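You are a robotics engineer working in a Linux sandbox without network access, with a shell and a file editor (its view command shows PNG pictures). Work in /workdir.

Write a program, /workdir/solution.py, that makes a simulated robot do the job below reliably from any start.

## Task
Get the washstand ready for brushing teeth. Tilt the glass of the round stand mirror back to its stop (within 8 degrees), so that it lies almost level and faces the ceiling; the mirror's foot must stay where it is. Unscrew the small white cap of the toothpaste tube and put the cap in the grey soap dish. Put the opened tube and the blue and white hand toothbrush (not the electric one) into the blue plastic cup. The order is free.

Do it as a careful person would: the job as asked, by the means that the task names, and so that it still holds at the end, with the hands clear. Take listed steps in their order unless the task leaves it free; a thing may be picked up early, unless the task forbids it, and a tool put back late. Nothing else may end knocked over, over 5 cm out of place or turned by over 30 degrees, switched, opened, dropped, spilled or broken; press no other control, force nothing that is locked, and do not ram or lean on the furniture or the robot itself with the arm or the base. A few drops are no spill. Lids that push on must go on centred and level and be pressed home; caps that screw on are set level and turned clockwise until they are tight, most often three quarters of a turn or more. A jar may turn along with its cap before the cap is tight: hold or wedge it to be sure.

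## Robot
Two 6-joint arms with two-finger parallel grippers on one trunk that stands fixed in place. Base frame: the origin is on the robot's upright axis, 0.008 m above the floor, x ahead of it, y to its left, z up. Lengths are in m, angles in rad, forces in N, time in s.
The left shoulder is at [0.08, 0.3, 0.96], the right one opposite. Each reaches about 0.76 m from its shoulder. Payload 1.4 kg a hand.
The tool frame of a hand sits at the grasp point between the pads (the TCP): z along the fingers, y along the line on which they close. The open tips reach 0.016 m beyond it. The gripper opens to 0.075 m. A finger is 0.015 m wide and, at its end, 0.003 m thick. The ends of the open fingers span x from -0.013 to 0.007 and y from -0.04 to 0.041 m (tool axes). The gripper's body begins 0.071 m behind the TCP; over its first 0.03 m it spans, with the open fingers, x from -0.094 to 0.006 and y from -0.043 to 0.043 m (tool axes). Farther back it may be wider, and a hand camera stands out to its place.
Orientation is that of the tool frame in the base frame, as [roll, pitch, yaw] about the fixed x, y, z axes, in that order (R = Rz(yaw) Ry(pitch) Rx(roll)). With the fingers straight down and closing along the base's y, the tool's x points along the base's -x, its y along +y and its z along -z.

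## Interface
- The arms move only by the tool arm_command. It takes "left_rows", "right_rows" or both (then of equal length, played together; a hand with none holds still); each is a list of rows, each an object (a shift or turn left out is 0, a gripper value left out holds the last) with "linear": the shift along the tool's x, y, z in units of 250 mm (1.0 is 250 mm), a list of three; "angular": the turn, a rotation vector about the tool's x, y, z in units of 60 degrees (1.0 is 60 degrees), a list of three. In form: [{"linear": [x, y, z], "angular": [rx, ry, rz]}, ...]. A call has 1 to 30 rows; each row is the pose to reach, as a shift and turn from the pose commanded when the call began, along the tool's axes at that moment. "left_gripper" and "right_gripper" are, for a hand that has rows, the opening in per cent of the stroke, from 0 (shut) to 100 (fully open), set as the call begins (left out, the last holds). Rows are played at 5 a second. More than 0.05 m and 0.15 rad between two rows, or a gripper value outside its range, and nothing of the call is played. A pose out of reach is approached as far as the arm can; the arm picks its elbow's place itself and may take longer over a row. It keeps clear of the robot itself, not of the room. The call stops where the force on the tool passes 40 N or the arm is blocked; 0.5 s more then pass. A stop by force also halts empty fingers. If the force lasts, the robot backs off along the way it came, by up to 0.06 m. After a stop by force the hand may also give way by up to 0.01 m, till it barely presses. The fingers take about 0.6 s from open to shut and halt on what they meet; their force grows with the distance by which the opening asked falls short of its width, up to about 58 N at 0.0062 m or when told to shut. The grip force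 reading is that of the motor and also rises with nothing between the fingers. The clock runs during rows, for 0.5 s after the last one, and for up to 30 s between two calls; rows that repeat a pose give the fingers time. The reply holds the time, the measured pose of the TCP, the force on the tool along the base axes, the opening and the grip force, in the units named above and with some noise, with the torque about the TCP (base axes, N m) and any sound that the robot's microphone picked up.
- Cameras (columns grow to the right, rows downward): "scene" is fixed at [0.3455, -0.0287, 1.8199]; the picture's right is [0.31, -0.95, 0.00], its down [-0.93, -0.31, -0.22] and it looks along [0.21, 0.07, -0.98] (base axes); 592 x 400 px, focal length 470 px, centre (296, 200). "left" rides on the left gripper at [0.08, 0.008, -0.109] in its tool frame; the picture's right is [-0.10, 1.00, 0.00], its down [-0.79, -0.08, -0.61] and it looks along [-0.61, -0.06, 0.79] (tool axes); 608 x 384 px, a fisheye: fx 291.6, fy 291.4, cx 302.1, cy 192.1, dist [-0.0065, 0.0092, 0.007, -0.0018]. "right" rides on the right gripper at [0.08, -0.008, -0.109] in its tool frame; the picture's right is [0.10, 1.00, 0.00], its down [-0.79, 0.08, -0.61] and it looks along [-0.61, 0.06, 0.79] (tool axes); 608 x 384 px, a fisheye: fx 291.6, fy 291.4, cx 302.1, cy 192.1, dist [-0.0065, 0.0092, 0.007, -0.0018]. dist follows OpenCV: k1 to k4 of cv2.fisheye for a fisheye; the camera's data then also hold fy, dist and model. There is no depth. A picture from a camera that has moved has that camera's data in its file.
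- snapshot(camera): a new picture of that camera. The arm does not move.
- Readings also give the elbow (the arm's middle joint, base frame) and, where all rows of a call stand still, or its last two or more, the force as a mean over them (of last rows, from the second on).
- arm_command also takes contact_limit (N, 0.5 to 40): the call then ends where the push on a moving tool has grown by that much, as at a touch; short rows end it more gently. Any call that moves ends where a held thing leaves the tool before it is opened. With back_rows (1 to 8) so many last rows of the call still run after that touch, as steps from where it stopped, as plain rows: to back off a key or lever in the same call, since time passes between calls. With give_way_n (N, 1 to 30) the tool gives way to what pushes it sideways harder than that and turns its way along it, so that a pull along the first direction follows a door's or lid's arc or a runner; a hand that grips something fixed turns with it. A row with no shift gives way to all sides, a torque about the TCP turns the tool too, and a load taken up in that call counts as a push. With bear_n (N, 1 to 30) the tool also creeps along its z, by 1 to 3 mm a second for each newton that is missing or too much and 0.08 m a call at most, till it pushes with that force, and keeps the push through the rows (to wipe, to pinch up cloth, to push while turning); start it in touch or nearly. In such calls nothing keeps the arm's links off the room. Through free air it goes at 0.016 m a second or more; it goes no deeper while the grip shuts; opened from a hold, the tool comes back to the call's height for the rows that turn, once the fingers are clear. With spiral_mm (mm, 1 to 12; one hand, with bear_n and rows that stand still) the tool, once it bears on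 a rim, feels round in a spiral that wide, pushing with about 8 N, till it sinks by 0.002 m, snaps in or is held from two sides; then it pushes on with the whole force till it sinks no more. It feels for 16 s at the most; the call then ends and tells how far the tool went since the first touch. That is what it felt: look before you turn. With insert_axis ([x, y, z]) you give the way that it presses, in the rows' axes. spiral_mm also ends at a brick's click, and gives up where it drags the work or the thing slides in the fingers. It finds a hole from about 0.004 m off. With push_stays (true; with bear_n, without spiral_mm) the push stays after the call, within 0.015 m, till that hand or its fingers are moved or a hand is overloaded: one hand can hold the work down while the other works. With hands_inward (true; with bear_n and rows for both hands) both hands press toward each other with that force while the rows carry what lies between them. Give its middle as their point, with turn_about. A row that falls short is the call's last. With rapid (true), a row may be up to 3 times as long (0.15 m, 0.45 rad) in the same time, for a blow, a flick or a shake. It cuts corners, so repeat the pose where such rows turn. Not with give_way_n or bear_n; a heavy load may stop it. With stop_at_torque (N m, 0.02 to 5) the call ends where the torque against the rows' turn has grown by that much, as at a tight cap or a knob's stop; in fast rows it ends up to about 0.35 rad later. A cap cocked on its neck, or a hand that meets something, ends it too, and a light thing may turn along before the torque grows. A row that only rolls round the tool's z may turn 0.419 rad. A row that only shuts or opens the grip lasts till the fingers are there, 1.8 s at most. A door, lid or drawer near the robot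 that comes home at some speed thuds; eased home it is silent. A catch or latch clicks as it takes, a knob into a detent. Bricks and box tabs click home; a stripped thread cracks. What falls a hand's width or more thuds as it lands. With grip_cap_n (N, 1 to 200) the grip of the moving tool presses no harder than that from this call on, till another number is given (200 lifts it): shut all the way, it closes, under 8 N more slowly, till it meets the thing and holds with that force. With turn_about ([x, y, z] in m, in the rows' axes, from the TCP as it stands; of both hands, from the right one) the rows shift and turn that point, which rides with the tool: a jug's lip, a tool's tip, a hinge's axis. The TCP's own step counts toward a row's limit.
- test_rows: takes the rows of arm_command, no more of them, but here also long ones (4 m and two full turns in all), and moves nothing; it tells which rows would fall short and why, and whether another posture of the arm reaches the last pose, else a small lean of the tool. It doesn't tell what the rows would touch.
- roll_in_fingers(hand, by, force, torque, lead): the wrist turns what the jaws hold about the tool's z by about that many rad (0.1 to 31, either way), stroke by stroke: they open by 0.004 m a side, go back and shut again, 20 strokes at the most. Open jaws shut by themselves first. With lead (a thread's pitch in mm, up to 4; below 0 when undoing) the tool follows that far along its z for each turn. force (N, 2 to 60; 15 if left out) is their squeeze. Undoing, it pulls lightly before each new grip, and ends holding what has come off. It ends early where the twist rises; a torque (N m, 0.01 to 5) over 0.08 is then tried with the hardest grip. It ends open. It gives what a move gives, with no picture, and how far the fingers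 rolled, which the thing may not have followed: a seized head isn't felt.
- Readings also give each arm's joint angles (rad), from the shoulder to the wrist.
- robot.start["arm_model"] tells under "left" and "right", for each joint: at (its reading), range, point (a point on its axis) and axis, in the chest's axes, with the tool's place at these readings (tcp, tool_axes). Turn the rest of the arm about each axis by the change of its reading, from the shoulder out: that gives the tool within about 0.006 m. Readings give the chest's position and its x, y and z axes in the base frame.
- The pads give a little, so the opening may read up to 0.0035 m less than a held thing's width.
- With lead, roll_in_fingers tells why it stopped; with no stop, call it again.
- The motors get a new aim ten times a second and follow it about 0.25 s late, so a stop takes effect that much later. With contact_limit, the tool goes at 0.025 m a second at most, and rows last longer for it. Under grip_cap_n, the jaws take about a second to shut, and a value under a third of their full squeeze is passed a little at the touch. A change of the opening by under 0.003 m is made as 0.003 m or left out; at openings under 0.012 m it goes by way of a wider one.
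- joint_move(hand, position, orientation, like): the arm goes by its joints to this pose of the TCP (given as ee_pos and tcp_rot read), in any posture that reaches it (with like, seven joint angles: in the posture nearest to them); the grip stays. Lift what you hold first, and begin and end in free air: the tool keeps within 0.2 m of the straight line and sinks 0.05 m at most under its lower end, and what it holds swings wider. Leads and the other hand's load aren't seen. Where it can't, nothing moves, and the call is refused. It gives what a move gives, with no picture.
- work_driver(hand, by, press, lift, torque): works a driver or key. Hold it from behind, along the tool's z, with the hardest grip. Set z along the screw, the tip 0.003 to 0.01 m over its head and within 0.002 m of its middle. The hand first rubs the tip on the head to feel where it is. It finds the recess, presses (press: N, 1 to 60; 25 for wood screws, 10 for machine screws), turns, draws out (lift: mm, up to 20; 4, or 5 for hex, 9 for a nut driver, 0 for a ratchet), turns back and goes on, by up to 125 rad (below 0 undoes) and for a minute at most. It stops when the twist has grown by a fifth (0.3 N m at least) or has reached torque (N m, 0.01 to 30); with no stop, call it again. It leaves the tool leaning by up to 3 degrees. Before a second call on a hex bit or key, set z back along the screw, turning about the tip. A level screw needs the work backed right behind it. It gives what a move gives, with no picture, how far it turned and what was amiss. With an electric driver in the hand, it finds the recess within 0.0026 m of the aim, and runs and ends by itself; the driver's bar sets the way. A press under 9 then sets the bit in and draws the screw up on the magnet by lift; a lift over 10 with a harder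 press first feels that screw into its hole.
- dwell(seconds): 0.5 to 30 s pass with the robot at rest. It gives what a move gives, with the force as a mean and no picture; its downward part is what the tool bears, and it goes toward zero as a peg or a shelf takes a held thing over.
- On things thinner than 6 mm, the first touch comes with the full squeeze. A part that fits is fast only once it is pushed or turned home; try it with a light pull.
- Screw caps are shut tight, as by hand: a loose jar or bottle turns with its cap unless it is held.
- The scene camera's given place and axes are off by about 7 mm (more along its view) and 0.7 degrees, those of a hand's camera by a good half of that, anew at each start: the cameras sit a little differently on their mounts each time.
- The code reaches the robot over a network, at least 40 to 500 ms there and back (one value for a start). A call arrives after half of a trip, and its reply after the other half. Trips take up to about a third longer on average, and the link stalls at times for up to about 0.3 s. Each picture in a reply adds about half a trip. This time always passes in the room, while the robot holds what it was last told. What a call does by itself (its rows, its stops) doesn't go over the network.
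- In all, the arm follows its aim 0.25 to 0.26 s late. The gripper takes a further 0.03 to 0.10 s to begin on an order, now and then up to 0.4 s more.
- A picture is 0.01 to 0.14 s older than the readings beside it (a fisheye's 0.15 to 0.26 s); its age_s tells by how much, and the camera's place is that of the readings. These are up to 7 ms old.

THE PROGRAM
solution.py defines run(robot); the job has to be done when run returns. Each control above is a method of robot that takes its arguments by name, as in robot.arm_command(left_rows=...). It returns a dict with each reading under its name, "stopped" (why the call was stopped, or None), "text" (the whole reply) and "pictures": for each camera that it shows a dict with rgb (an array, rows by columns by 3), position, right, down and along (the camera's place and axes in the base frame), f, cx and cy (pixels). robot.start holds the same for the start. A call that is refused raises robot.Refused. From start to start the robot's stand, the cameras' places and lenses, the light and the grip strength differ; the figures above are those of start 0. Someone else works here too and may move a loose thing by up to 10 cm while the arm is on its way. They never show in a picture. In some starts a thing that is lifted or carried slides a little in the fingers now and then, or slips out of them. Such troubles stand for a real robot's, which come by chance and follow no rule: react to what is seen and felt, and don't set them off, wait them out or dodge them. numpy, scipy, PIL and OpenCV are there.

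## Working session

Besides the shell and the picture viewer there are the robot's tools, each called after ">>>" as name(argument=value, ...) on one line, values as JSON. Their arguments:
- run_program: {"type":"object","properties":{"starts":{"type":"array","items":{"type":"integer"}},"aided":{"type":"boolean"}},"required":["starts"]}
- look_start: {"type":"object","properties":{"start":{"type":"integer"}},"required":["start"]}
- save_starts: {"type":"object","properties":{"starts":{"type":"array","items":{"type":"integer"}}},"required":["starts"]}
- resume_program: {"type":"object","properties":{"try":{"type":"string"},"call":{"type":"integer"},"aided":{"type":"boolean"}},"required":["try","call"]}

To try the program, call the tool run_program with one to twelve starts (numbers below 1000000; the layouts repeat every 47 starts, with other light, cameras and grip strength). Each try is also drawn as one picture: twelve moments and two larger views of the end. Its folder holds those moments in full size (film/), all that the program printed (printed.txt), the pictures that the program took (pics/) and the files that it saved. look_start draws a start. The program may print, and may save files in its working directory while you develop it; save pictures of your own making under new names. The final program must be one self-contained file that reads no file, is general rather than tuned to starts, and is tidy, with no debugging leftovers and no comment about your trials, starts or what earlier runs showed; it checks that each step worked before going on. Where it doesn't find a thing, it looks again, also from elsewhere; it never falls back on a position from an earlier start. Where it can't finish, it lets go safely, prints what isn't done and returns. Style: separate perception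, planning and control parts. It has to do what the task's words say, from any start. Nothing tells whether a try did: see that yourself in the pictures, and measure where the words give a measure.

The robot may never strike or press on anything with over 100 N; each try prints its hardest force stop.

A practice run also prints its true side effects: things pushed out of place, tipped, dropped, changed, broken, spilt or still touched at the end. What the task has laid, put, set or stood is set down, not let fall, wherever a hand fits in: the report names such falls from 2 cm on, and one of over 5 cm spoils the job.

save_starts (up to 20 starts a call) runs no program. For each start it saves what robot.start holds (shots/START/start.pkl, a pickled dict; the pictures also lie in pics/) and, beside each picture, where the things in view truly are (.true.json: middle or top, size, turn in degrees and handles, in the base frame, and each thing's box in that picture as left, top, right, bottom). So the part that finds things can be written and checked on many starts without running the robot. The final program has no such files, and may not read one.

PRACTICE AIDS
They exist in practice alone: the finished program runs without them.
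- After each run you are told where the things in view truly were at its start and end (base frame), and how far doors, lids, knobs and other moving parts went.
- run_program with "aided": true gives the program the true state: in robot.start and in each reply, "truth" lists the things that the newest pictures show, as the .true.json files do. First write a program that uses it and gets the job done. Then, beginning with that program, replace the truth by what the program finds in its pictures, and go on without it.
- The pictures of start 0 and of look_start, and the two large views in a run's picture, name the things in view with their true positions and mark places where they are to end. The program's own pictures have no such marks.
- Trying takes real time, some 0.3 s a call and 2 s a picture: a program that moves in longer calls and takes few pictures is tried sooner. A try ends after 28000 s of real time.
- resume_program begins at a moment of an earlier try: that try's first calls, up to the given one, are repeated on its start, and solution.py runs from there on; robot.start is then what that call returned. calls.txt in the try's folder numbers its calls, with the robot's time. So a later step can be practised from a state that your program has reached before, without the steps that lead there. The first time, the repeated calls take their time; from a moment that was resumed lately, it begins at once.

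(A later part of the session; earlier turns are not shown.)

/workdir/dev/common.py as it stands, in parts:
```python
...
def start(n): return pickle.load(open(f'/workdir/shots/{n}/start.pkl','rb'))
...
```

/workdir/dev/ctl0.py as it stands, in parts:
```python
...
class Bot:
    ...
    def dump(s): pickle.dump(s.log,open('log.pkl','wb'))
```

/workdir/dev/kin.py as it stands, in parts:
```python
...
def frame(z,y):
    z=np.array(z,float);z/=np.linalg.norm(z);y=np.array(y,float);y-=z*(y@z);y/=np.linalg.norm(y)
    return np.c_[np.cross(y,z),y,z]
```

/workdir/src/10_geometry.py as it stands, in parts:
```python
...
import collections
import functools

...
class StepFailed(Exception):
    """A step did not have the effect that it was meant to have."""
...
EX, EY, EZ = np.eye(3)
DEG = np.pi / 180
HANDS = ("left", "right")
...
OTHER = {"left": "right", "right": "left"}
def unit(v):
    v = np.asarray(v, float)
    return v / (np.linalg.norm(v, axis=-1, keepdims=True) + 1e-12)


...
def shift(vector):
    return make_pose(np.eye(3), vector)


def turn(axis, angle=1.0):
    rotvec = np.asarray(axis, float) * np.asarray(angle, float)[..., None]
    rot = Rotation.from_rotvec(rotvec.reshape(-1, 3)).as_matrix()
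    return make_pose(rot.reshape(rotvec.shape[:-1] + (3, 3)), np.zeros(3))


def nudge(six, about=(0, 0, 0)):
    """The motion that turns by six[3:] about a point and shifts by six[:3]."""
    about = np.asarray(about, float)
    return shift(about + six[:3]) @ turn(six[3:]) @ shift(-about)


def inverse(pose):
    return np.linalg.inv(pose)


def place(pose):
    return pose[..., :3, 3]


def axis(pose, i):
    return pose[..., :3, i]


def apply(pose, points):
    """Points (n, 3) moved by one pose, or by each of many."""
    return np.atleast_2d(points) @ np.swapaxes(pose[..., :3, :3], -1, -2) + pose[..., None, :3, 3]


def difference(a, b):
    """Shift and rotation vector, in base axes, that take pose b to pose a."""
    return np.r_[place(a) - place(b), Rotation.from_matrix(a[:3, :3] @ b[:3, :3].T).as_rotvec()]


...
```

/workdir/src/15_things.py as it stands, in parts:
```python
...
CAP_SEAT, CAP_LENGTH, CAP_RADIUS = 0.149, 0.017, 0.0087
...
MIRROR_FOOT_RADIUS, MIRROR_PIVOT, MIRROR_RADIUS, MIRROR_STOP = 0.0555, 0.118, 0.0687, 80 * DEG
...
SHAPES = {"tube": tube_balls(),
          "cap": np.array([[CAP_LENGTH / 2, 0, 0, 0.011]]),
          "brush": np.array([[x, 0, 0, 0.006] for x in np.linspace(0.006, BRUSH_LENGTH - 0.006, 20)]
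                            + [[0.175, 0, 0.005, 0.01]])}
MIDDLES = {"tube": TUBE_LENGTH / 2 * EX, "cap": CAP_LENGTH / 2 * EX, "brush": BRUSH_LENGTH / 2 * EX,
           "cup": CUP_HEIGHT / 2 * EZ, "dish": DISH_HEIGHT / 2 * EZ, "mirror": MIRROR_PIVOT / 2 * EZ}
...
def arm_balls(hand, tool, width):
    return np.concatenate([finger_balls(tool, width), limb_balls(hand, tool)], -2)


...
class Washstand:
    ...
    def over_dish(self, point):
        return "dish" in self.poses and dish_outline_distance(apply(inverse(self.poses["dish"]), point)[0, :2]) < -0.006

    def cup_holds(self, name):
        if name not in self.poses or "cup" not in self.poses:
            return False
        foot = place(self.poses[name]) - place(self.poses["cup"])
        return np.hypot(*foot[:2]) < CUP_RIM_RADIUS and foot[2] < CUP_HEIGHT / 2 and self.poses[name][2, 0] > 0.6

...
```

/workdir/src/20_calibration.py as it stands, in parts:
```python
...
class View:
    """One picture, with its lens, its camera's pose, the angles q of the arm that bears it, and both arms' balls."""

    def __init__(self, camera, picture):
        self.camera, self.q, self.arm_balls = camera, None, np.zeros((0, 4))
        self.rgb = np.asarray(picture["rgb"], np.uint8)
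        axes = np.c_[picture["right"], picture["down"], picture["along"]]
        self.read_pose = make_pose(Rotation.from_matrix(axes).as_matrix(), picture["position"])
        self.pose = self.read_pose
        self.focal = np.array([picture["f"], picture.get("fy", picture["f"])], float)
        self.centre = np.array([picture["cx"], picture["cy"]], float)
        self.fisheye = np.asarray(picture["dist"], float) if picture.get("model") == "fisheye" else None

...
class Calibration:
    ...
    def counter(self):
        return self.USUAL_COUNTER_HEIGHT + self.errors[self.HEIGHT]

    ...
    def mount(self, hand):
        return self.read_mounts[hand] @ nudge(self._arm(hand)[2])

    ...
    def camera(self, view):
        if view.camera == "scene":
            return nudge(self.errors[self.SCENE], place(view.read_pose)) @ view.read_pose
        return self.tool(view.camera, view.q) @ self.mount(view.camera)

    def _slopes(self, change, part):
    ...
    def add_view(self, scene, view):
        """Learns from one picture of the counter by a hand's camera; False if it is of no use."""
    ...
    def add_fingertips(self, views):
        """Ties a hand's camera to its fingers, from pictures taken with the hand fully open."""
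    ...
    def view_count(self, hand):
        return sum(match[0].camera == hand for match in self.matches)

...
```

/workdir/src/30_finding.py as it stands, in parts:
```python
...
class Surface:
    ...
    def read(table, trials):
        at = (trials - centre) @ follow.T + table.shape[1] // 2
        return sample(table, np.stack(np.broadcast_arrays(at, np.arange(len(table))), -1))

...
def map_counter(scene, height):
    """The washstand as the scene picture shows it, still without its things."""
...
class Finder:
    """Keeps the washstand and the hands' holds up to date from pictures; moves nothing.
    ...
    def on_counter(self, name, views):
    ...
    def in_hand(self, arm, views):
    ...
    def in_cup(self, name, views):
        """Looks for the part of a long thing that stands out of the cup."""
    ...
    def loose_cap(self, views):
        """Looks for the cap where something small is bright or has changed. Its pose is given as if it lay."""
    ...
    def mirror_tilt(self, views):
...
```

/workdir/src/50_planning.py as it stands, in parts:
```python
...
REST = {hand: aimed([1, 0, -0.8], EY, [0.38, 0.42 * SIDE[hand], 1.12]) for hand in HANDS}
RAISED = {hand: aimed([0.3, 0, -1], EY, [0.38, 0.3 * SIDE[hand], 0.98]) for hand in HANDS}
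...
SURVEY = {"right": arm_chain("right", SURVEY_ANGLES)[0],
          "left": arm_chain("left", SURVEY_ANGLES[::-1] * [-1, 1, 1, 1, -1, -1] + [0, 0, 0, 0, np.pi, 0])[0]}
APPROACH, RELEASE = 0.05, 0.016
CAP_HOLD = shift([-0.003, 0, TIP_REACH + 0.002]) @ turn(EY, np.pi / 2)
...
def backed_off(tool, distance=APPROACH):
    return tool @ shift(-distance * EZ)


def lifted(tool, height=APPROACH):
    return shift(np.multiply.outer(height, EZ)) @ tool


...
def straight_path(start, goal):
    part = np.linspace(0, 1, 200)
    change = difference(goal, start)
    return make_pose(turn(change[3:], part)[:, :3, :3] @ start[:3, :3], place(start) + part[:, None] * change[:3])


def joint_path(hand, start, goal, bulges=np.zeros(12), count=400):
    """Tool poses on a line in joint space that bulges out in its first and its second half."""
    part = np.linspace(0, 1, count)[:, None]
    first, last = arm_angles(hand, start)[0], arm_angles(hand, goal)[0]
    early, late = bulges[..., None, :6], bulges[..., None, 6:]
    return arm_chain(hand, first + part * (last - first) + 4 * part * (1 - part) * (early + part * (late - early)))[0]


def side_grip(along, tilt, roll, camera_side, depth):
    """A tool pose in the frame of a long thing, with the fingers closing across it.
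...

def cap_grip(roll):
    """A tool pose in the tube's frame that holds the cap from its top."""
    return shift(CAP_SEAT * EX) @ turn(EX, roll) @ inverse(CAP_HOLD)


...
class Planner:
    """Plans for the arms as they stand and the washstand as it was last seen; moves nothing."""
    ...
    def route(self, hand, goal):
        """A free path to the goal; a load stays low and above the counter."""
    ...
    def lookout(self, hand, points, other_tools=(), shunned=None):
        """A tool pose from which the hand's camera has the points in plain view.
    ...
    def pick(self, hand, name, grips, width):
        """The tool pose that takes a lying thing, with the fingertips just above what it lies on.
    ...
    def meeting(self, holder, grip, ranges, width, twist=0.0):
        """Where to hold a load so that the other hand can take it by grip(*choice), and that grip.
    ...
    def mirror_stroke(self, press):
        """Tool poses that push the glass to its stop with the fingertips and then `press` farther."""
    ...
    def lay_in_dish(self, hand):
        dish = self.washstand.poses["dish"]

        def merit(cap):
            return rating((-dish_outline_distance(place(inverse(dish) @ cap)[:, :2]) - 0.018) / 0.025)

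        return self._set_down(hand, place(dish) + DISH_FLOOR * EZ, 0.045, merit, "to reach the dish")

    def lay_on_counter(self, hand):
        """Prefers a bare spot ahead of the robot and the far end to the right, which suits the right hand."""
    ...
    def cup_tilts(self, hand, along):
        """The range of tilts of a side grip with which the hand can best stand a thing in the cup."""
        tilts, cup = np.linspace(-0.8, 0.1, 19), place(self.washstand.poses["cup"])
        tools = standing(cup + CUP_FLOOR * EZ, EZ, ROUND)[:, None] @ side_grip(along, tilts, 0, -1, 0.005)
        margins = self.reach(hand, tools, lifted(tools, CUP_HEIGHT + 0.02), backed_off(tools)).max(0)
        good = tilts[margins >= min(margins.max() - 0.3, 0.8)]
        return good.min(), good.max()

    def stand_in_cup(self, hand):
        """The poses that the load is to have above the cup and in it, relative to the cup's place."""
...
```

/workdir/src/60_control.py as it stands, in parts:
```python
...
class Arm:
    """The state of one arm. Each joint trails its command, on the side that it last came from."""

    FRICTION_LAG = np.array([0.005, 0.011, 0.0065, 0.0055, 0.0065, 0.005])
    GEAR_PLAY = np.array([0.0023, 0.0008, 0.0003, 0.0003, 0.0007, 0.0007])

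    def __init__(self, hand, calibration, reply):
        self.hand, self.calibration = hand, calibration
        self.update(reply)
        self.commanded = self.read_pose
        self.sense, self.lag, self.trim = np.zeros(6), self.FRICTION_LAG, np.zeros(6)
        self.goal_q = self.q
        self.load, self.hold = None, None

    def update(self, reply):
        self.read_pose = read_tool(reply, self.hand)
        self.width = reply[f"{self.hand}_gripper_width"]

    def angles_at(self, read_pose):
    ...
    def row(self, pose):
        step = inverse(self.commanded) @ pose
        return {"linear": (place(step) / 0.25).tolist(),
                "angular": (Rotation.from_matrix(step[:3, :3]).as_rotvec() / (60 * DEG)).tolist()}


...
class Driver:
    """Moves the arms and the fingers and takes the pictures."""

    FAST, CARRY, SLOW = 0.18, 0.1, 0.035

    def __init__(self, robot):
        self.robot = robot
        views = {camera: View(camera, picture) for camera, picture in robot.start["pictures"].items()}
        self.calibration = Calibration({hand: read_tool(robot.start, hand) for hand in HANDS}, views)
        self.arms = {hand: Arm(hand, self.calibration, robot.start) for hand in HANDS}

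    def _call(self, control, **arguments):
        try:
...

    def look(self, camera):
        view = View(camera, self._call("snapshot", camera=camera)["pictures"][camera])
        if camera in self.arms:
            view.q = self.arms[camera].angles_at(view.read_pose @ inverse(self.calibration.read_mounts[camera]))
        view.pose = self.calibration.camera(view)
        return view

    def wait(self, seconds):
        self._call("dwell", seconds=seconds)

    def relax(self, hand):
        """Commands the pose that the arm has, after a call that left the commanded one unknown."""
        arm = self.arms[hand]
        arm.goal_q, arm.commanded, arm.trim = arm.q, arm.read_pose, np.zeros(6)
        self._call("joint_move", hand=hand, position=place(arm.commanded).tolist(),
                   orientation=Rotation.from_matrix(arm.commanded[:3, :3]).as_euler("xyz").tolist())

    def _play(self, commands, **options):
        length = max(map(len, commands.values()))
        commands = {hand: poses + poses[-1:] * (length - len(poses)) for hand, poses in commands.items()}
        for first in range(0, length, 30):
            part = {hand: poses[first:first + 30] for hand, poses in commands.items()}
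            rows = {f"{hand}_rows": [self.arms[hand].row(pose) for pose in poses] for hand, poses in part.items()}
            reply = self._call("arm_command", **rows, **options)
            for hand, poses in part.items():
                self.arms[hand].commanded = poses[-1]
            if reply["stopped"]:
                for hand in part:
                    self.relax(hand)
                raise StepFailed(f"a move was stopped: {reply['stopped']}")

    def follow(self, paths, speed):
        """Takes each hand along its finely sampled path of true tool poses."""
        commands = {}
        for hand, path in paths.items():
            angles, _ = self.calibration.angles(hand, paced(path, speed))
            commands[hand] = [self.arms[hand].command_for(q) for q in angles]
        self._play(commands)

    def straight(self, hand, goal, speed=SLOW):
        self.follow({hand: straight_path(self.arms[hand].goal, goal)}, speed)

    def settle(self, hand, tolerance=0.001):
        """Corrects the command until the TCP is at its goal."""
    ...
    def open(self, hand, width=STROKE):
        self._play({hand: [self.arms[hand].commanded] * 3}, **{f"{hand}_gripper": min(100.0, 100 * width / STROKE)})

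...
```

```bash
cd /workdir; python3 - <<'EOF'
p='src/60_control.py';s=open(p).read()
s=s.replace('''    """The state of one arm. Each joint trails its command, on the side that it last came from."""
''','''    """The state of one arm. Each joint trails its command, on the side that it last came from.

    load names what the hand holds and hold is its pose in the tool's frame. While the hand is
    in a tight spot, way_out is the pose to which it can go back in a straight line.
    """
''')
s=s.replace("self.load, self.hold = None, None","self.load = self.hold = self.way_out = None")
s=s.replace('''        self.width = reply[f"{self.hand}_gripper_width"]
''','''        self.width, self.read_angles = reply[f"{self.hand}_gripper_width"], reply[f"{self.hand}_joint angles"]
''')
s=s.replace('''        view.pose = self.calibration.camera(view)
''','''        view.pose = self.calibration.camera(view)
        view.arm_balls = np.vstack([arm_balls(hand, arm.tool, arm.width) for hand, arm in self.arms.items()])
''')
a=s.index('    def look(self');b=s.index('    def follow(')
s=s[:a]+'''    def look(self, camera):
        view = View(camera, self._call("snapshot", camera=camera)["pictures"][camera])
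        view.postures = {hand: (arm.q, arm.width) for hand, arm in self.arms.items()}
        self.calibration.locate(view)
        return view

    def wait(self, seconds):
        self._call("dwell", seconds=seconds)

    def _relax(self, hand):
        """Commands the pose that the arm has, after a call that left the commanded one unknown."""
        arm = self.arms[hand]
        arm.goal_q, arm.commanded, arm.trim = arm.q, arm.read_pose, np.zeros(6)
        with contextlib.suppress(StepFailed):
            self._call("joint_move", hand=hand, position=place(arm.commanded).tolist(), like=list(arm.read_angles),
                       orientation=Rotation.from_matrix(arm.commanded[:3, :3]).as_euler("xyz").tolist())

    def _play(self, commands, **options):
        length = max(map(len, commands.values()))
        commands = {hand: poses + poses[-1:] * (length - len(poses)) for hand, poses in commands.items()}
        for first in range(0, length, self.ROWS_PER_CALL):
            part = {hand: poses[first:first + self.ROWS_PER_CALL] for hand, poses in commands.items()}
            rows = {f"{hand}_rows": [self.arms[hand].row(pose) for pose in poses] for hand, poses in part.items()}
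            try:
                reply = self._call("arm_command", **rows, **options)
                if reply["stopped"] or "out of reach" in reply["text"]:
                    raise StepFailed(f"a move ended early: {reply['stopped'] or 'out of reach'}")
            except StepFailed:
                for hand in part:
                    self._relax(hand)
                raise
            for hand, poses in part.items():
                self.arms[hand].commanded = poses[-1]

'''+s[b:]
s=s.replace("    FAST, CARRY, SLOW = 0.18, 0.1, 0.035\n","    FAST, CARRY, SLOW, CREEP = 0.18, 0.1, 0.035, 0.02\n    ROWS_PER_CALL = 30\n")
open(p,'w').write(s)

p='src/20_calibration.py';s=open(p).read()
s=s.replace('''    """One picture, with its lens, its camera's pose, the angles q of the arm that bears it, and both arms' balls."""''','''    """One picture, with its lens, its camera's pose and the arms' postures (joint angles and opening)."""''')
s=s.replace("self.camera, self.q, self.arm_balls = camera, None, np.zeros((0, 4))","self.camera, self.postures, self.arm_balls = camera, {}, np.zeros((0, 4))")
s=s.replace('''        return self.tool(view.camera, view.q) @ self.mount(view.camera)
''','''        return self.tool(view.camera, view.postures[view.camera][0]) @ self.mount(view.camera)

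    def locate(self, view):
        """Tells the view where its camera and the arms truly were."""
        view.pose = self.camera(view)
        view.arm_balls = np.vstack([arm_balls(hand, self.tool(hand, q), width) for hand, (q, width) in view.postures.items()])
''')
open(p,'w').write(s)
p='src/10_geometry.py';s=open(p).read()
s=s.replace("import functools","import contextlib\nimport functools")
open(p,'w').write(s)
EOF
cat > src/70_job.py <<'EOF'
# ======================================================================================
# The job: its steps, each of which checks its effect and can be taken up again
# ======================================================================================

# How a thing is held: the fingers' opening before, their force, and the widths that they may then have.
Grasp = collections.namedtuple("Grasp", "opening force widths")
GRASPS = {"tube": Grasp(0.045, 20, (0.012, 0.028)), "flat tube": Grasp(0.04, 25, (0.004, 0.016)),
          "brush": Grasp(0.03, 20, (0.004, 0.016)), "cap": Grasp(0.036, 20, (0.013, 0.023)),
          "tight cap": Grasp(0.038, 200, (0.013, 0.021))}
EMPTY_WIDTH = 0.003
HELD_AT = {"tube": (0.12, 0.125), "brush": (0.115, 0.12), "cap": (CAP_LENGTH / 2, CAP_LENGTH / 2)}
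TWIST, MOST_STROKES, TEST_PULL = 2.2, 12, 0.012
ATTEMPTS = 6


def displacement(name, one, other):
    """How far any part of a thing that can be carried is apart in two poses."""
    points = SHAPES[name][:, :3]
    return np.linalg.norm(apply(one, points) - apply(other, points), axis=1).max()


class Job:
    def __init__(self, robot):
        self.driver = Driver(robot)
        self.calibration, self.arms = self.driver.calibration, self.driver.arms
        self.washstand = self.finder = self.planner = None

    # ---------------------------------------------------------------------------- moving

    def go(self, hand, goal):
        if np.abs(self.arms[hand].goal - goal).max() > 0.002:
            self.driver.follow({hand: self.planner.route(hand, goal)}, Driver.CARRY if self.arms[hand].load else Driver.FAST)
        self.check_loads()

    def swing_both(self, goals):
        self.driver.follow({hand: joint_path(hand, self.arms[hand].goal, goals[hand]) for hand in HANDS}, Driver.FAST)

    def enter(self, hand, way_out, goal):
        """Goes straight into a tight spot, correcting its course shortly before and at the goal."""
        self.arms[hand].way_out = way_out
        self.driver.straight(hand, way_out)
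        for pose, tolerance in ((shift(0.012 * unit(place(way_out) - place(goal))) @ goal, 0.0015), (goal, 0.0015)):
            self.driver.straight(hand, pose)
            self.driver.settle(hand, tolerance)

    def leave(self, hand):
        arm = self.arms[hand]
        if arm.way_out is not None:
            way_out, arm.way_out = arm.way_out, None
            self.driver.straight(hand, way_out)

    def grip(self, hand, kind):
        low, high = GRASPS[kind].widths
        if not low < self.driver.grip(hand, GRASPS[kind].force) < high:
            raise StepFailed(f"the {hand} hand did not get hold of the {kind}")

    def release(self, hand):
        arm = self.arms[hand]
        if arm.load:
            self.washstand.poses[arm.load], arm.load = arm.tool @ arm.hold, None
        self.driver.open(hand, arm.width + RELEASE)

    def check_loads(self):
        lost = [arm for arm in self.arms.values() if arm.load and arm.width < EMPTY_WIDTH]
        names = [arm.load for arm in lost]
        for arm in lost:
            self.washstand.fallen[arm.load], arm.load = apply(arm.tool @ arm.hold, MIDDLES[arm.load])[0], None
        if lost:
            raise StepFailed(f"slipped out of the fingers: {', '.join(names)}")

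    def recover(self):
        """Gets both hands out of tight spots, and the empty ones out of the way."""
        with contextlib.suppress(StepFailed):
            self.driver.wait(2.0)
            self.check_loads()
        for arm in sorted(self.arms.values(), key=lambda arm: arm.load is not None):
            with contextlib.suppress(StepFailed):
                if arm.load is None and arm.width < 0.025:
                    self.release(arm.hand)
                self.leave(arm.hand)
        for hand in HANDS + HANDS:
            with contextlib.suppress(StepFailed):
                if self.arms[hand].load is None:
                    self.go(hand, REST[hand])

    # --------------------------------------------------------------------------- looking

    def look(self, hand):
        """Pictures from all cameras, that of this hand first."""
        views = [self.driver.look(camera) for camera in (hand, OTHER[hand], "scene")]
        self.check_loads()
        return views

    def watch(self, hand, points, other_tools=(), shunned=None):
        """Points the hand's camera at the points, if the hand is free and can get there."""
        if self.arms[hand].load is None:
            try:
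                goal = self.planner.lookout(hand, np.atleast_2d(points), other_tools, shunned)
            except StepFailed:
                goal = REST[hand]
            self.go(hand, goal)

    def survey(self):
        """Looks over the counter from many sides, to calibrate the robot and to find the things."""
        self.driver.follow({hand: straight_path(self.arms[hand].goal, RAISED[hand]) for hand in HANDS}, Driver.CARRY)
        self.swing_both(REST)
        scene, views = self.driver.look("scene"), []
        for poses in zip(*(SURVEY[hand] for hand in HANDS)):
            self.swing_both(dict(zip(HANDS, poses)))
            views += [self.driver.look(hand) for hand in HANDS]
        self.swing_both(REST)
        unused = [view for view in views if not self.calibration.add_view(scene, view)]
        for view in unused:
            self.calibration.add_view(scene, view)
        for hand in HANDS:
            if self.calibration.view_count(hand) < 4:
                raise StepFailed(f"the {hand} arm could not be calibrated")
            self.calibration.add_fingertips([view for view in views if view.camera == hand])
        for view in [scene] + views:
            self.calibration.locate(view)
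        self.washstand = map_counter(scene, self.calibration.counter)
        self.finder, self.planner = Finder(self.washstand, scene), Planner(self.calibration, self.arms, self.washstand)
        for name in PATCHES:
            self.finder.on_counter(name, [scene] + views)

    def sight(self, name, views):
        """Updates a resting thing's pose from the pictures; tells whether it was seen."""
        if name == "cap":
            self.finder.on_counter("dish", views)
            return self.finder.loose_cap(views)
        if name in SHAPES and self.washstand.cup_holds(name):
            return self.finder.on_counter("cup", views) and self.finder.in_cup(name, views)
        return self.finder.on_counter(name, views)

    def search(self, name):
        """Looks for a thing where it was last and then all over the counter."""
        washstand = self.washstand
        last = washstand.middle(name) if name in washstand.poses else washstand.fallen.get(name)
        spots = ([] if last is None else [last[:2], last[:2]]) + [(0.6, y) for y in (0, -0.25, 0.25)]
        for count, spot in enumerate(spots):
            for hand, arm in self.arms.items():
                self.watch(hand, np.r_[spot, washstand.counter + 0.03], shunned=place(arm.tool @ self.calibration.mount(hand)))
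            if self.sight(name, self.look("right")):
                return
            if count > 0:
                washstand.poses.pop(name, None)
        raise StepFailed(f"the {name} was not found")

    def know(self, *names):
        for name in names:
            if name not in self.washstand.poses or name in self.doubted:
                self.search(name)
                self.doubted.discard(name)
                self.recover()

    def confirm(self, name, views):
        """Gives the small motion by which a thing's pose had to be corrected; fails if it is not there any more."""
        before, middle = self.washstand.poses[name], self.washstand.middle(name)
        if not self.sight(name, views):
            self.doubted.add(name)
            raise StepFailed(f"the {name} was not seen at its place")
        change = self.washstand.middle(name) - middle
        yaw = difference(self.washstand.poses[name], before)[5] if name in ("tube", "brush", "mirror") else 0.0
        if np.linalg.norm(change) > 0.012 or abs(yaw) > 10 * DEG:
            raise StepFailed(f"the {name} has moved")
        return nudge(np.r_[change[:2], 0, 0, 0, yaw], middle)

    def track(self, holder, views):
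        """Updates the hand's hold from the pictures; gives how far its load has slid."""
        arm = self.arms[holder]
        before = arm.hold
        if not self.finder.in_hand(arm, views):
            raise StepFailed(f"the {arm.load} was not seen in the {holder} hand")
        return displacement(arm.load, before, arm.hold)

    # -------------------------------------------------------------------------- handling

    def pick_up(self, hand, name, tool):
        arm = self.arms[hand]
        self.watch(OTHER[hand], apply(self.washstand.poses[name], np.outer([0.4, 0.8, 1.2], MIDDLES[name])), [tool, lifted(tool)])
        self.driver.open(hand, GRASPS[name].opening)
        self.go(hand, lifted(tool))
        tool = self.confirm(name, self.look(hand)) @ tool
        self.enter(hand, lifted(tool), tool)
        self.doubted.add(name)
        self.grip(hand, name)
        arm.load, arm.hold = name, centred(inverse(arm.tool) @ self.washstand.poses.pop(name))
        self.washstand.fallen.pop(name, None)
        self.leave(hand)
        if name != "cap":
            self.finder.in_hand(arm, self.look(hand))

    def lay_down(self, hand):
        name, tool = self.arms[hand].load, self.planner.lay_on_counter(hand)
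        self.go(hand, lifted(tool))
        self.enter(hand, lifted(tool), tool)
        self.release(hand)
        self.doubted.add(name)
        self.recover()

    def fetch(self, name, tilts, camera_side):
        """Gets a lying thing into the right hand. If it lies badly for that, either hand first lays it anew."""
        self.know(name)
        opening = GRASPS[name].opening
        try:
            tool = self.planner.pick("right", name, [HELD_AT[name], tilts, (camera_side, camera_side)], opening)
        except StepFailed:
            self.lay_anew(name)
            raise
        self.pick_up("right", name, tool)

    def lay_anew(self, name):
        any_grip = [(1.1 * MIDDLES[name][0], 1.3 * MIDDLES[name][0]), (-0.44, 0.9), (-1, 1)]
        for hand in ("right", "left"):
            if self.arms[hand].load is None:
                try:
                    tool = self.planner.pick(hand, name, any_grip, GRASPS[name].opening)
                except StepFailed:
                    continue
                self.pick_up(hand, name, tool)
                self.recover()
                self.check_holding(hand, name)
                self.lay_down(hand)
                return

    def check_holding(self, hand, name):
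        if self.arms[hand].load != name:
            raise StepFailed(f"the {name} is not in the {hand} hand")

    def meet(self, holder, kind, grip, ranges, twist=0.0):
        """Brings the other hand's open fingers round the holder's load; gives their grip on it."""
        taker, arm = OTHER[holder], self.arms[holder]
        self.go(taker, REST[taker])
        holding, taking = self.planner.meeting(holder, grip, ranges, GRASPS[kind].opening, twist)
        self.go(holder, holding)
        self.driver.settle(holder, 0.002)
        self.driver.open(taker, GRASPS[kind].opening)
        self.go(taker, backed_off(arm.tool @ arm.hold @ taking))
        if self.track(holder, self.look(taker)) > 0.012:
            raise StepFailed(f"the {arm.load} has slid in the {holder} hand")
        goal = arm.tool @ arm.hold @ taking
        self.enter(taker, backed_off(goal), goal)
        return taking

    def hand_over(self, giver, kind, grip, ranges):
        giving, taking = self.arms[giver], self.arms[OTHER[giver]]
        self.meet(giver, kind, grip, ranges)
        self.grip(taking.hand, kind)
        taking.load, taking.hold, taking.way_out = giving.load, centred(inverse(taking.tool) @ giving.tool @ giving.hold), None
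        giving.load, giving.way_out = None, backed_off(giving.goal)
        self.release(giver)
        self.leave(giver)
        self.finder.in_hand(taking, self.look(taking.hand))

    def free_hand(self, hand, but=None):
        if self.arms[hand].load not in (None, but):
            self.lay_down(hand)

    # ----------------------------------------------------------------------------- steps

    def tilt_mirror(self):
        washstand, arm = self.washstand, self.arms["left"]
        self.know("mirror")
        stroke = self.planner.mirror_stroke(0.002)
        self.driver.open("left", 0.02)
        self.go("left", stroke[0])
        stroke = self.confirm("mirror", self.look("left")) @ stroke
        self.driver.straight("left", stroke[0])
        try:
            self.driver.follow({"left": stroke}, Driver.CREEP)
            self.driver.settle("left", 0.003)
        finally:
            arm.way_out = shift([-0.03, 0, 0.05]) @ arm.goal
        self.leave("left")
        self.watch("left", apply(washstand.poses["mirror"], MIRROR_PIVOT * EZ))
        if not self.finder.mirror_tilt(self.look("left")):
            raise StepFailed("the mirror's glass was not seen")
        self.go("left", REST["left"])

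    def unscrew_cap(self):
        left, right = self.arms["left"], self.arms["right"]
        if left.load != "tube":
            if right.load != "tube":
                self.fetch("tube", (0, 50 * DEG), 1)
            self.hand_over("right", "flat tube", flat_grip, [(0.06, 0.07), (-0.2, 0.5), (-1, 1), (-1, 1)])
        grip = self.meet("left", "tight cap", cap_grip, [(-np.pi, np.pi)], TWIST)
        turns = turn(EX, np.linspace(0, TWIST, 200))
        for _ in range(MOST_STROKES):
            self.track("left", self.look("right"))
            stroke = left.tool @ left.hold @ turns @ grip
            self.driver.straight("right", stroke[0])
            self.driver.settle("right", 0.0015)
            self.grip("right", "tight cap")
            self.driver.follow({"right": stroke}, Driver.FAST)
            right.way_out = backed_off(stroke[-1])
            if self.cap_comes_off():
                self.washstand.capped, right.load, right.hold = False, "cap", CAP_HOLD
                self.leave("right")
                return
            self.driver.straight("right", stroke[-1])
            self.driver.open("right", GRASPS["tight cap"].opening)
            self.driver.follow({"right": stroke[::-1]}, Driver.FAST)
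            right.way_out = backed_off(stroke[0])

    def cap_comes_off(self):
        """Pulls lightly at the cap: the soft arms part only if it is free."""
        left, right = self.arms["left"], self.arms["right"]
        before = inverse(left.tool @ left.hold) @ right.tool
        self.driver.straight("right", backed_off(right.goal, TEST_PULL), Driver.CREEP)
        travel = place(inverse(left.tool @ left.hold) @ right.tool)[0] - place(before)[0]
        self.check_loads()
        return travel > 0.6 * TEST_PULL

    def put_cap_in_dish(self):
        self.free_hand("right", but="cap")
        if self.arms["right"].load is None:
            self.know("dish", "cap")
            if self.cap_is_in_dish():
                return
            self.fetch("cap", (0, 50 * DEG), 1)
        self.know("dish")
        tool = self.planner.lay_in_dish("right")
        self.go("right", lifted(tool))
        tool = self.confirm("dish", self.look("right")) @ tool
        self.enter("right", lifted(tool), tool)
        self.release("right")
        self.doubted.add("cap")
        self.leave("right")
        self.know("cap")

    def put_in_cup(self, name):
        left, right = self.arms["left"], self.arms["right"]
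        self.free_hand("right", but=name)
        self.free_hand("left", but=name)
        self.know("cup")
        tilts = self.planner.cup_tilts("right", HELD_AT[name][0])
        if left.load == name:
            self.hand_over("left", name, upright_grip, [HELD_AT[name], tilts, (-0.5, 3.5)])
        elif right.load != name:
            self.know(name)
            if self.is_in_cup(name):
                return
            self.fetch(name, tilts, -1)
        self.go("left", REST["left"])
        cup, loads = shift(place(self.washstand.poses["cup"])), self.planner.stand_in_cup("right")
        tools = cup @ loads @ inverse(right.hold)
        self.watch("left", apply(cup, np.outer([0.03, 0.1, 0.2], EZ)), [*tools, backed_off(tools[1])])
        self.go("right", tools[0])
        views = self.look("left")
        cup = self.confirm("cup", views) @ cup
        if self.track("right", views) > 0.012:
            raise StepFailed(f"the {name} has slid in the right hand")
        above, within = cup @ loads @ inverse(right.hold)
        self.enter("right", above, within)
        self.confirm("cup", self.look("left"))
        right.way_out = backed_off(within)
        self.release("right")
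        self.doubted.add(name)
        self.leave("right")
        self.go("right", REST["right"])
        if self.sight(name, self.look("left")):
            self.doubted.discard(name)

    # ------------------------------------------------------------------------- the whole

    def mirror_is_tilted(self):
        return self.washstand.mirror_tilt > MIRROR_STOP - 5 * DEG

    def cap_is_in_dish(self):
        seen = "cap" in self.washstand.poses and "cap" not in self.doubted
        return seen and self.washstand.over_dish(self.washstand.middle("cap"))

    def is_in_cup(self, name):
        return name not in self.doubted and self.washstand.cup_holds(name)

    def attempt(self, step, done):
        for _ in range(ATTEMPTS):
            if done():
                break
            try:
                step()
            except StepFailed as failure:
                print(f"Setback: {failure}")
                if self.planner:
                    self.recover()
        return done()

    def do(self):
        """Does the job and gives what is not done."""
        if not self.attempt(self.survey, lambda: self.planner is not None):
            return ["anything: the washstand could not be surveyed"]
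        goals = {
            "tilting the mirror's glass back": (self.tilt_mirror, self.mirror_is_tilted),
            "unscrewing the cap": (self.unscrew_cap, lambda: not self.washstand.capped),
            "putting the cap in the soap dish": (self.put_cap_in_dish, self.cap_is_in_dish),
            "putting the tube in the cup": (lambda: self.put_in_cup("tube"), lambda: self.is_in_cup("tube")),
            "putting the toothbrush in the cup": (lambda: self.put_in_cup("brush"), lambda: self.is_in_cup("brush")),
        }
        for step, done in goals.values():
            if step != self.put_cap_in_dish or not self.washstand.capped:
                self.attempt(step, done)
        for hand, arm in self.arms.items():
            self.attempt(lambda: self.lay_down(hand), lambda: arm.load is None)
        self.recover()
        return [what for what, (_, done) in goals.items() if not done()]


def run(robot):
    undone = Job(robot).do()
    print("Not done: " + "; ".join(undone) if undone else "The washstand is ready.")
EOF
python3 - <<'EOF'
p='/workdir/src/70_job.py';s=open(p).read()
s=s.replace("        self.washstand = self.finder = self.planner = None\n","        self.washstand = self.finder = self.planner = None\n        self.doubted = set()\n")
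open(p,'w').write(s)
p='/workdir/src/50_planning.py';s=open(p).read()
s=s.replace('''def cap_grip(roll):''','''def flat_grip(along, tilt, edge, camera_side):
    """A side grip on the tube's two flat faces, from one of its edges."""
    return side_grip(along, tilt, np.where(edge > 0, np.pi / 2, -np.pi / 2), camera_side, 0)


def upright_grip(along, tilt, quarter):
    """A side grip, from one of four sides, with which the tube can be stood on its crimp."""
    return side_grip(along, tilt, np.round(quarter) * np.pi / 2, -1, 0.003)


def centred(hold):
    """A long thing's pose in the tool's frame once the closing fingers have centred and aligned it."""
    along = -place(hold) @ axis(hold, 0)
    pinched = apply(hold, along * EX)[0]
    return nudge(np.r_[-pinched * EY, np.cross(axis(hold, 0), unit(axis(hold, 0) * (EX + EZ)))], pinched) @ hold


def cap_grip(roll):''')
open(p,'w').write(s)
EOF
cat > dev/wrap.py <<'EOF'


import pickle as _pk, traceback as _tb, time as _time
np.set_printoptions(precision=4,suppress=True,linewidth=170)
class _Log:
    def __init__(s,r): s.r=r;s.start=r.start;s.Refused=r.Refused;s.log=[('start',{},r.start)];s.last=dict(r.start);s.T={t['name']:t for t in r.start.get('truth',[])}
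    def __getattr__(s,n):
        def f(**kw):
            try: r=getattr(s.r,n)(**kw)
            except s.Refused as e: print('REFUSED',n,e);raise
            s.log.append((n,kw,dict(r,pictures={}) if n!='snapshot' else r));s.last.update(r);s.T.update({t['name']:t for t in r.get('truth',[])})
            for l in r['text'].split('\n'):
                if l.startswith(('heard','stopped')) or 'reach' in l: print('  TEXT',n,l[:150])
            return r
        return f
_run=run
_look=Driver.look
def _look2(s,c):
    v=_look(s,c);s.robot.log[-1][1].update(pose=v.pose,postures=v.postures,tools={h:a.tool for h,a in s.arms.items()},errors=s.calibration.errors.copy(),loads={h:(a.load,a.hold,a.width) for h,a in s.arms.items()});v.index=len(s.robot.log)-1;return v
Driver.look=_look2
import builtins as _b, copy as _copy
_OUT=[];_CALLS=[]
def print(*a): _OUT.append('%d t%.0f '%(len(LOG.log)-1,LOG.last['clock'])+' '.join(map(str,a)))
_N={'tube':'toothpaste tube','cap':'toothpaste tube cap','brush':'spare toothbrush','cup':'plastic cup','dish':'soap dish','mirror':'stand mirror'}
_bf=best_fit
def best_fit(f):
    global _F
    _F=_bf(f);return _F
def _spy(m):
    o=getattr(Finder,m)
    def f(s,*a):
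        name={'loose_cap':'cap','mirror_tilt':'glass'}.get(m) or (a[0] if isinstance(a[0],str) else a[0].load);W=s.washstand
        _CALLS.append((m,name,[v.index for v in a[-1]],dict(W.poses),dict(W.fallen),W.capped,dict(LOG.T),(a[0].tool,a[0].hold) if m=='in_hand' else None))
        r=o(s,*a);e=''
        if name=='glass': e='%.1f true %s'%(W.mirror_tilt/DEG,LOG.T.get('tilting mirror glass',{}).get('now'))
        elif _F.pose is not None:
            c=apply(_F.pose,MIDDLES[name])[0];e=str(c.round(3))+(' err %s'%((c-LOG.T[_N[name]]['centre'])*1000).round(0) if _N[name] in LOG.T else '')
            if m=='in_hand': e+=' slid %.1f'%(1000*displacement(name,_CALLS[-1][-1][1],a[0].hold))
        print(' ',m,name,'ok' if r else 'NO','%.2f/%.2f'%(_F.quality,_F.overall),e);return r
    setattr(Finder,m,f)
for _m in ('on_counter','in_hand','in_cup','loose_cap','mirror_tilt'):_spy(_m)
def _spy2(m):
    o=getattr(Job,m)
    def f(s,*a):
        h=a[0] if a else 'right';r=None
        try: r=o(s,*a);return r
        finally: A=s.arms[h];l=LOG.last;print(' ',m,h,r if r is not None else '',(difference(A.tool,A.goal)*1000)[:3].round(1),'F',l[h+'_contact_force'],'w',l[h+'_gripper_width'],l[h+'_grasp_force'])
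    setattr(Job,m,f)
for _m in ('enter','grip','cap_comes_off'):_spy2(_m)
def run(robot):
    global LOG
    LOG=_Log(robot)
    try:_run(LOG)
    except Exception: print(_tb.format_exc()[-1500:])
    finally:
        open('out.txt','w').write('\n'.join(_OUT)+'\n');_b.print(sum('Setback' in l for l in _OUT),'setbacks;',_OUT[-1][-300:]);_pk.dump(LOG.log,open('log.pkl','wb'));_pk.dump(_CALLS,open('finds.pkl','wb'))
EOF
cat dev/fake.py
```

```text
# kinematic stand-in for the robot, to catch plain errors before a run
import sys;from common import *
ns={};exec(compile(open('/workdir/solution.py').read(),'solution.py','exec'),ns);globals().update({k:v for k,v in ns.items() if k!='start'})
class Fake:
    class Refused(Exception):pass
    def __init__(s,n):
        s.start=dict(start(n),truth=list(truth(n).values()));s.T={h:read_tool(s.start,h) for h in HANDS};s.w={h:0.075 for h in HANDS};s.t=0
    def reply(s):
        r=dict(s.start,stopped=None,clock=s.t)
        for h in HANDS:r.update({h+'_ee_pos':place(s.T[h]),h+'_tcp_rot':Rotation.from_matrix(s.T[h][:3,:3]).as_euler('xyz'),h+'_gripper_width':s.w[h]})
        return r
    def arm_command(s,**k):
        for h in HANDS:
            T0=s.T[h];assert len(k.get(h+'_rows',[]))<=30
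            for r in k.get(h+'_rows',[]):
                T=T0@make_pose(Rotation.from_rotvec(np.array(r['angular'])*np.pi/3).as_matrix(),np.array(r['linear'])*.25);e=np.linalg.norm(difference(T,s.T[h]).reshape(2,3),axis=1);assert e[0]<0.05 and e[1]<0.15,e;s.T[h]=T;s.t+=0.2
            if h+'_gripper' in k:s.w[h]=max(0.017,k[h+'_gripper']*0.00075)
        s.t+=0.5;return s.reply()
    def snapshot(s,camera):return {'pictures':s.start['pictures']}
    def __getattr__(s,n):return lambda **k:s.reply()
n=int(sys.argv[1])
def av(s,*a):s.errors[6]=truth(n)['plastic cup']['foot_top_z'][0]-0.78;return True
Calibration.add_view=av;Calibration.add_fingertips=av;os.chdir('/tmp');run(Fake(n))
```

```bash
cd /workdir && ls -la . src dev runs | head -100 && cat build.sh && wc -l src/*.py
```

```text
.:
total 96
drwxr-xr-x  8 agent agent  4096 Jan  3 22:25 .
drwxr-xr-x 22 root  root   4096 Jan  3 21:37 ..
-rwxr-xr-x  1 agent agent   125 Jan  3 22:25 build.sh
drwxr-xr-x  2 agent agent  4096 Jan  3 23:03 dev
drwxr-xr-x  2 agent agent  4096 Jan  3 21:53 pics
drwxr-xr-x 10 agent agent  4096 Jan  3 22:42 runs
drwxr-xr-x 62 agent agent  4096 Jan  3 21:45 shots
-rw-r--r--  1 agent agent 57858 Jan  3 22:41 solution.py
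drwxr-xr-x  2 agent agent  4096 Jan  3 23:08 src
drwxr-xr-x  3 agent agent  4096 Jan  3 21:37 start0

dev:
total 20288
drwxr-xr-x 2 agent agent    4096 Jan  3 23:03 .
drwxr-xr-x 8 agent agent    4096 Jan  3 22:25 ..
-rw-r--r-- 1 agent agent    1580 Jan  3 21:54 aik.py
-rw-r--r-- 1 agent agent     472 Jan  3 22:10 cal5_0.npy
-rw-r--r-- 1 agent agent     472 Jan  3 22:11 cal5_1.npy
-rw-r--r-- 1 agent agent     472 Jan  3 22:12 cal5_2.npy
-rw-r--r-- 1 agent agent     472 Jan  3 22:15 cal5b_0.npy
-rw-r--r-- 1 agent agent     472 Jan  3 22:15 cal5b_1.npy
-rw-r--r-- 1 agent agent     472 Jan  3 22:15 cal5b_2.npy
-rw-r--r-- 1 agent agent     472 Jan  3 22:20 cal5c_0.npy
-rw-r--r-- 1 agent agent     472 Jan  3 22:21 cal5c_1.npy
-rw-r--r-- 1 agent agent     472 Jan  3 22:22 cal5c_2.npy
-rw-r--r-- 1 agent agent     472 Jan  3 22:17 caltrue_0.npy
-rw-r--r-- 1 agent agent     472 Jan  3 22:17 caltrue_1.npy
-rw-r--r-- 1 agent agent     472 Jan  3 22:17 caltrue_2.npy
-rw-r--r-- 1 agent agent    1177 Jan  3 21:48 cam.py
-rw-r--r-- 1 agent agent    1660 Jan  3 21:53 common.py
-rw-r--r-- 1 agent agent    2526 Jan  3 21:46 ctl0.py
-rw-r--r-- 1 agent agent    1734 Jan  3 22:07 errfit.py
-rw-r--r-- 1 agent agent    1818 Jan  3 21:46 ex1.py
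-rw-r--r-- 1 agent agent    2568 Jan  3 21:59 ex2.py
-rw-r--r-- 1 agent agent    5941 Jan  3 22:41 ex3.py
-rw-r--r-- 1 agent agent    1487 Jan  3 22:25 fake.py
-rw-r--r-- 1 agent agent     641 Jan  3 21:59 fixmos.py
-rw-r--r-- 1 agent agent    1092 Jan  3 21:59 handerr.py
-rw-r--r-- 1 agent agent    1590 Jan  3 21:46 kin.py
-rw-r--r-- 1 agent agent     702 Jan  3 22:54 lagchk.py
-rw-r--r-- 1 agent agent    4299 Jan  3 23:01 lib.py
-rw-r--r-- 1 agent agent 1825186 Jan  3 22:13 m5_0.pkl
-rw-r--r-- 1 agent agent 1894084 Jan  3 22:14 m5_1.pkl
-rw-r--r-- 1 agent agent 2048730 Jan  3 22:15 m5_2.pkl
-rw-r--r-- 1 agent agent 7283564 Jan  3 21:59 mosaic.npz
-rw-r--r-- 1 agent agent    3664 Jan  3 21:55 mosaic.py
-rw-r--r-- 1 agent agent 7280498 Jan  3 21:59 mosaic2.npz
-rw-r--r-- 1 agent agent    1886 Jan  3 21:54 reach.py
-rw-r--r-- 1 agent agent    5739 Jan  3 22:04 reg.py
-rw-r--r-- 1 agent agent    3393 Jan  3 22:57 shapefit.py
-rw-r--r-- 1 agent agent    2480 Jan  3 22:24 survey.py
-rw-r--r-- 1 agent agent    1425 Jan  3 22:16 t1.py
-rw-r--r-- 1 agent agent    2004 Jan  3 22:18 t2.py
-rw-r--r-- 1 agent agent    3796 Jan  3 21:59 tc_4.pkl
-rw-r--r-- 1 agent agent   70584 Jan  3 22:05 tc_5_0.pkl
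-rw-r--r-- 1 agent agent   70580 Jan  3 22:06 tc_5_1.pkl
-rw-r--r-- 1 agent agent   70584 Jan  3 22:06 tc_5_2.pkl
-rw-r--r-- 1 agent agent    1475 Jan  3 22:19 testcal.py
-rw-r--r-- 1 agent agent    3038 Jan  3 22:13 testcal2.py
-rw-r--r-- 1 agent agent    3666 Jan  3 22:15 testcal3.py
-rw-r--r-- 1 agent agent     336 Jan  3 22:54 texts.py
-rw-r--r-- 1 agent agent     774 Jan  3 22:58 tfind.py
-rw-r--r-- 1 agent agent    1240 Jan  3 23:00 tfind2.py
-rw-r--r-- 1 agent agent    1056 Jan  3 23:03 thold.py
-rw-r--r-- 1 agent agent     918 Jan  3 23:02 tlocal.py
-rw-r--r-- 1 agent agent    2223 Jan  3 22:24 tplan.py
-rw-r--r-- 1 agent agent    1413 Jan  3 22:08 track.py
-rw-r--r-- 1 agent agent    1181 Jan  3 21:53 truecam.py
-rw-r--r-- 1 agent agent    3138 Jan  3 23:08 wrap.py

runs:
total 40
drwxr-xr-x 10 agent agent 4096 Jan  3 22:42 .
drwxr-xr-x  8 agent agent 4096 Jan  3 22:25 ..
drwxr-xr-x  4 agent agent 4096 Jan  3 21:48 004_start0
drwxr-xr-x  4 agent agent 4096 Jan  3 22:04 005_start0
drwxr-xr-x  4 agent agent 4096 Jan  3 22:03 005_start1
drwxr-xr-x  4 agent agent 4096 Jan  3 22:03 005_start2
drwxr-xr-x  4 agent agent 4096 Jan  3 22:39 006_start1
drwxr-xr-x  4 agent agent 4096 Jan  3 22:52 007_start0
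drwxr-xr-x  4 agent agent 4096 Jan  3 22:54 007_start3
drwxr-xr-x  4 agent agent 4096 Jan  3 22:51 007_start4

src:
total 112
drwxr-xr-x 2 agent agent  4096 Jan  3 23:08 .
drwxr-xr-x 8 agent agent  4096 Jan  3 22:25 ..
-rw-r--r-- 1 agent agent  7060 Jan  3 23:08 10_geometry.py
-rw-r--r-- 1 agent agent  8116 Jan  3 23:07 15_things.py
-rw-r--r-- 1 agent agent 18307 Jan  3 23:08 20_calibration.py
-rw-r--r-- 1 agent agent 19478 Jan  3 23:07 30_finding.py
-rw-r--r-- 1 agent agent 18184 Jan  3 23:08 50_planning.py
-rw-r--r-- 1 agent agent  7733 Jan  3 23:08 60_control.py
-rw-r--r-- 1 agent agent 19074 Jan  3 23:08 70_job.py
#!/bin/bash
cd /workdir; cat src/[0-8]*.py "$@" > solution.py; python3 -c "import ast;ast.parse(open('solution.py').read())"
  184 src/10_geometry.py
  161 src/15_things.py
  347 src/20_calibration.py
  343 src/30_finding.py
  326 src/50_planning.py
  172 src/60_control.py
  411 src/70_job.py
 1944 total
```

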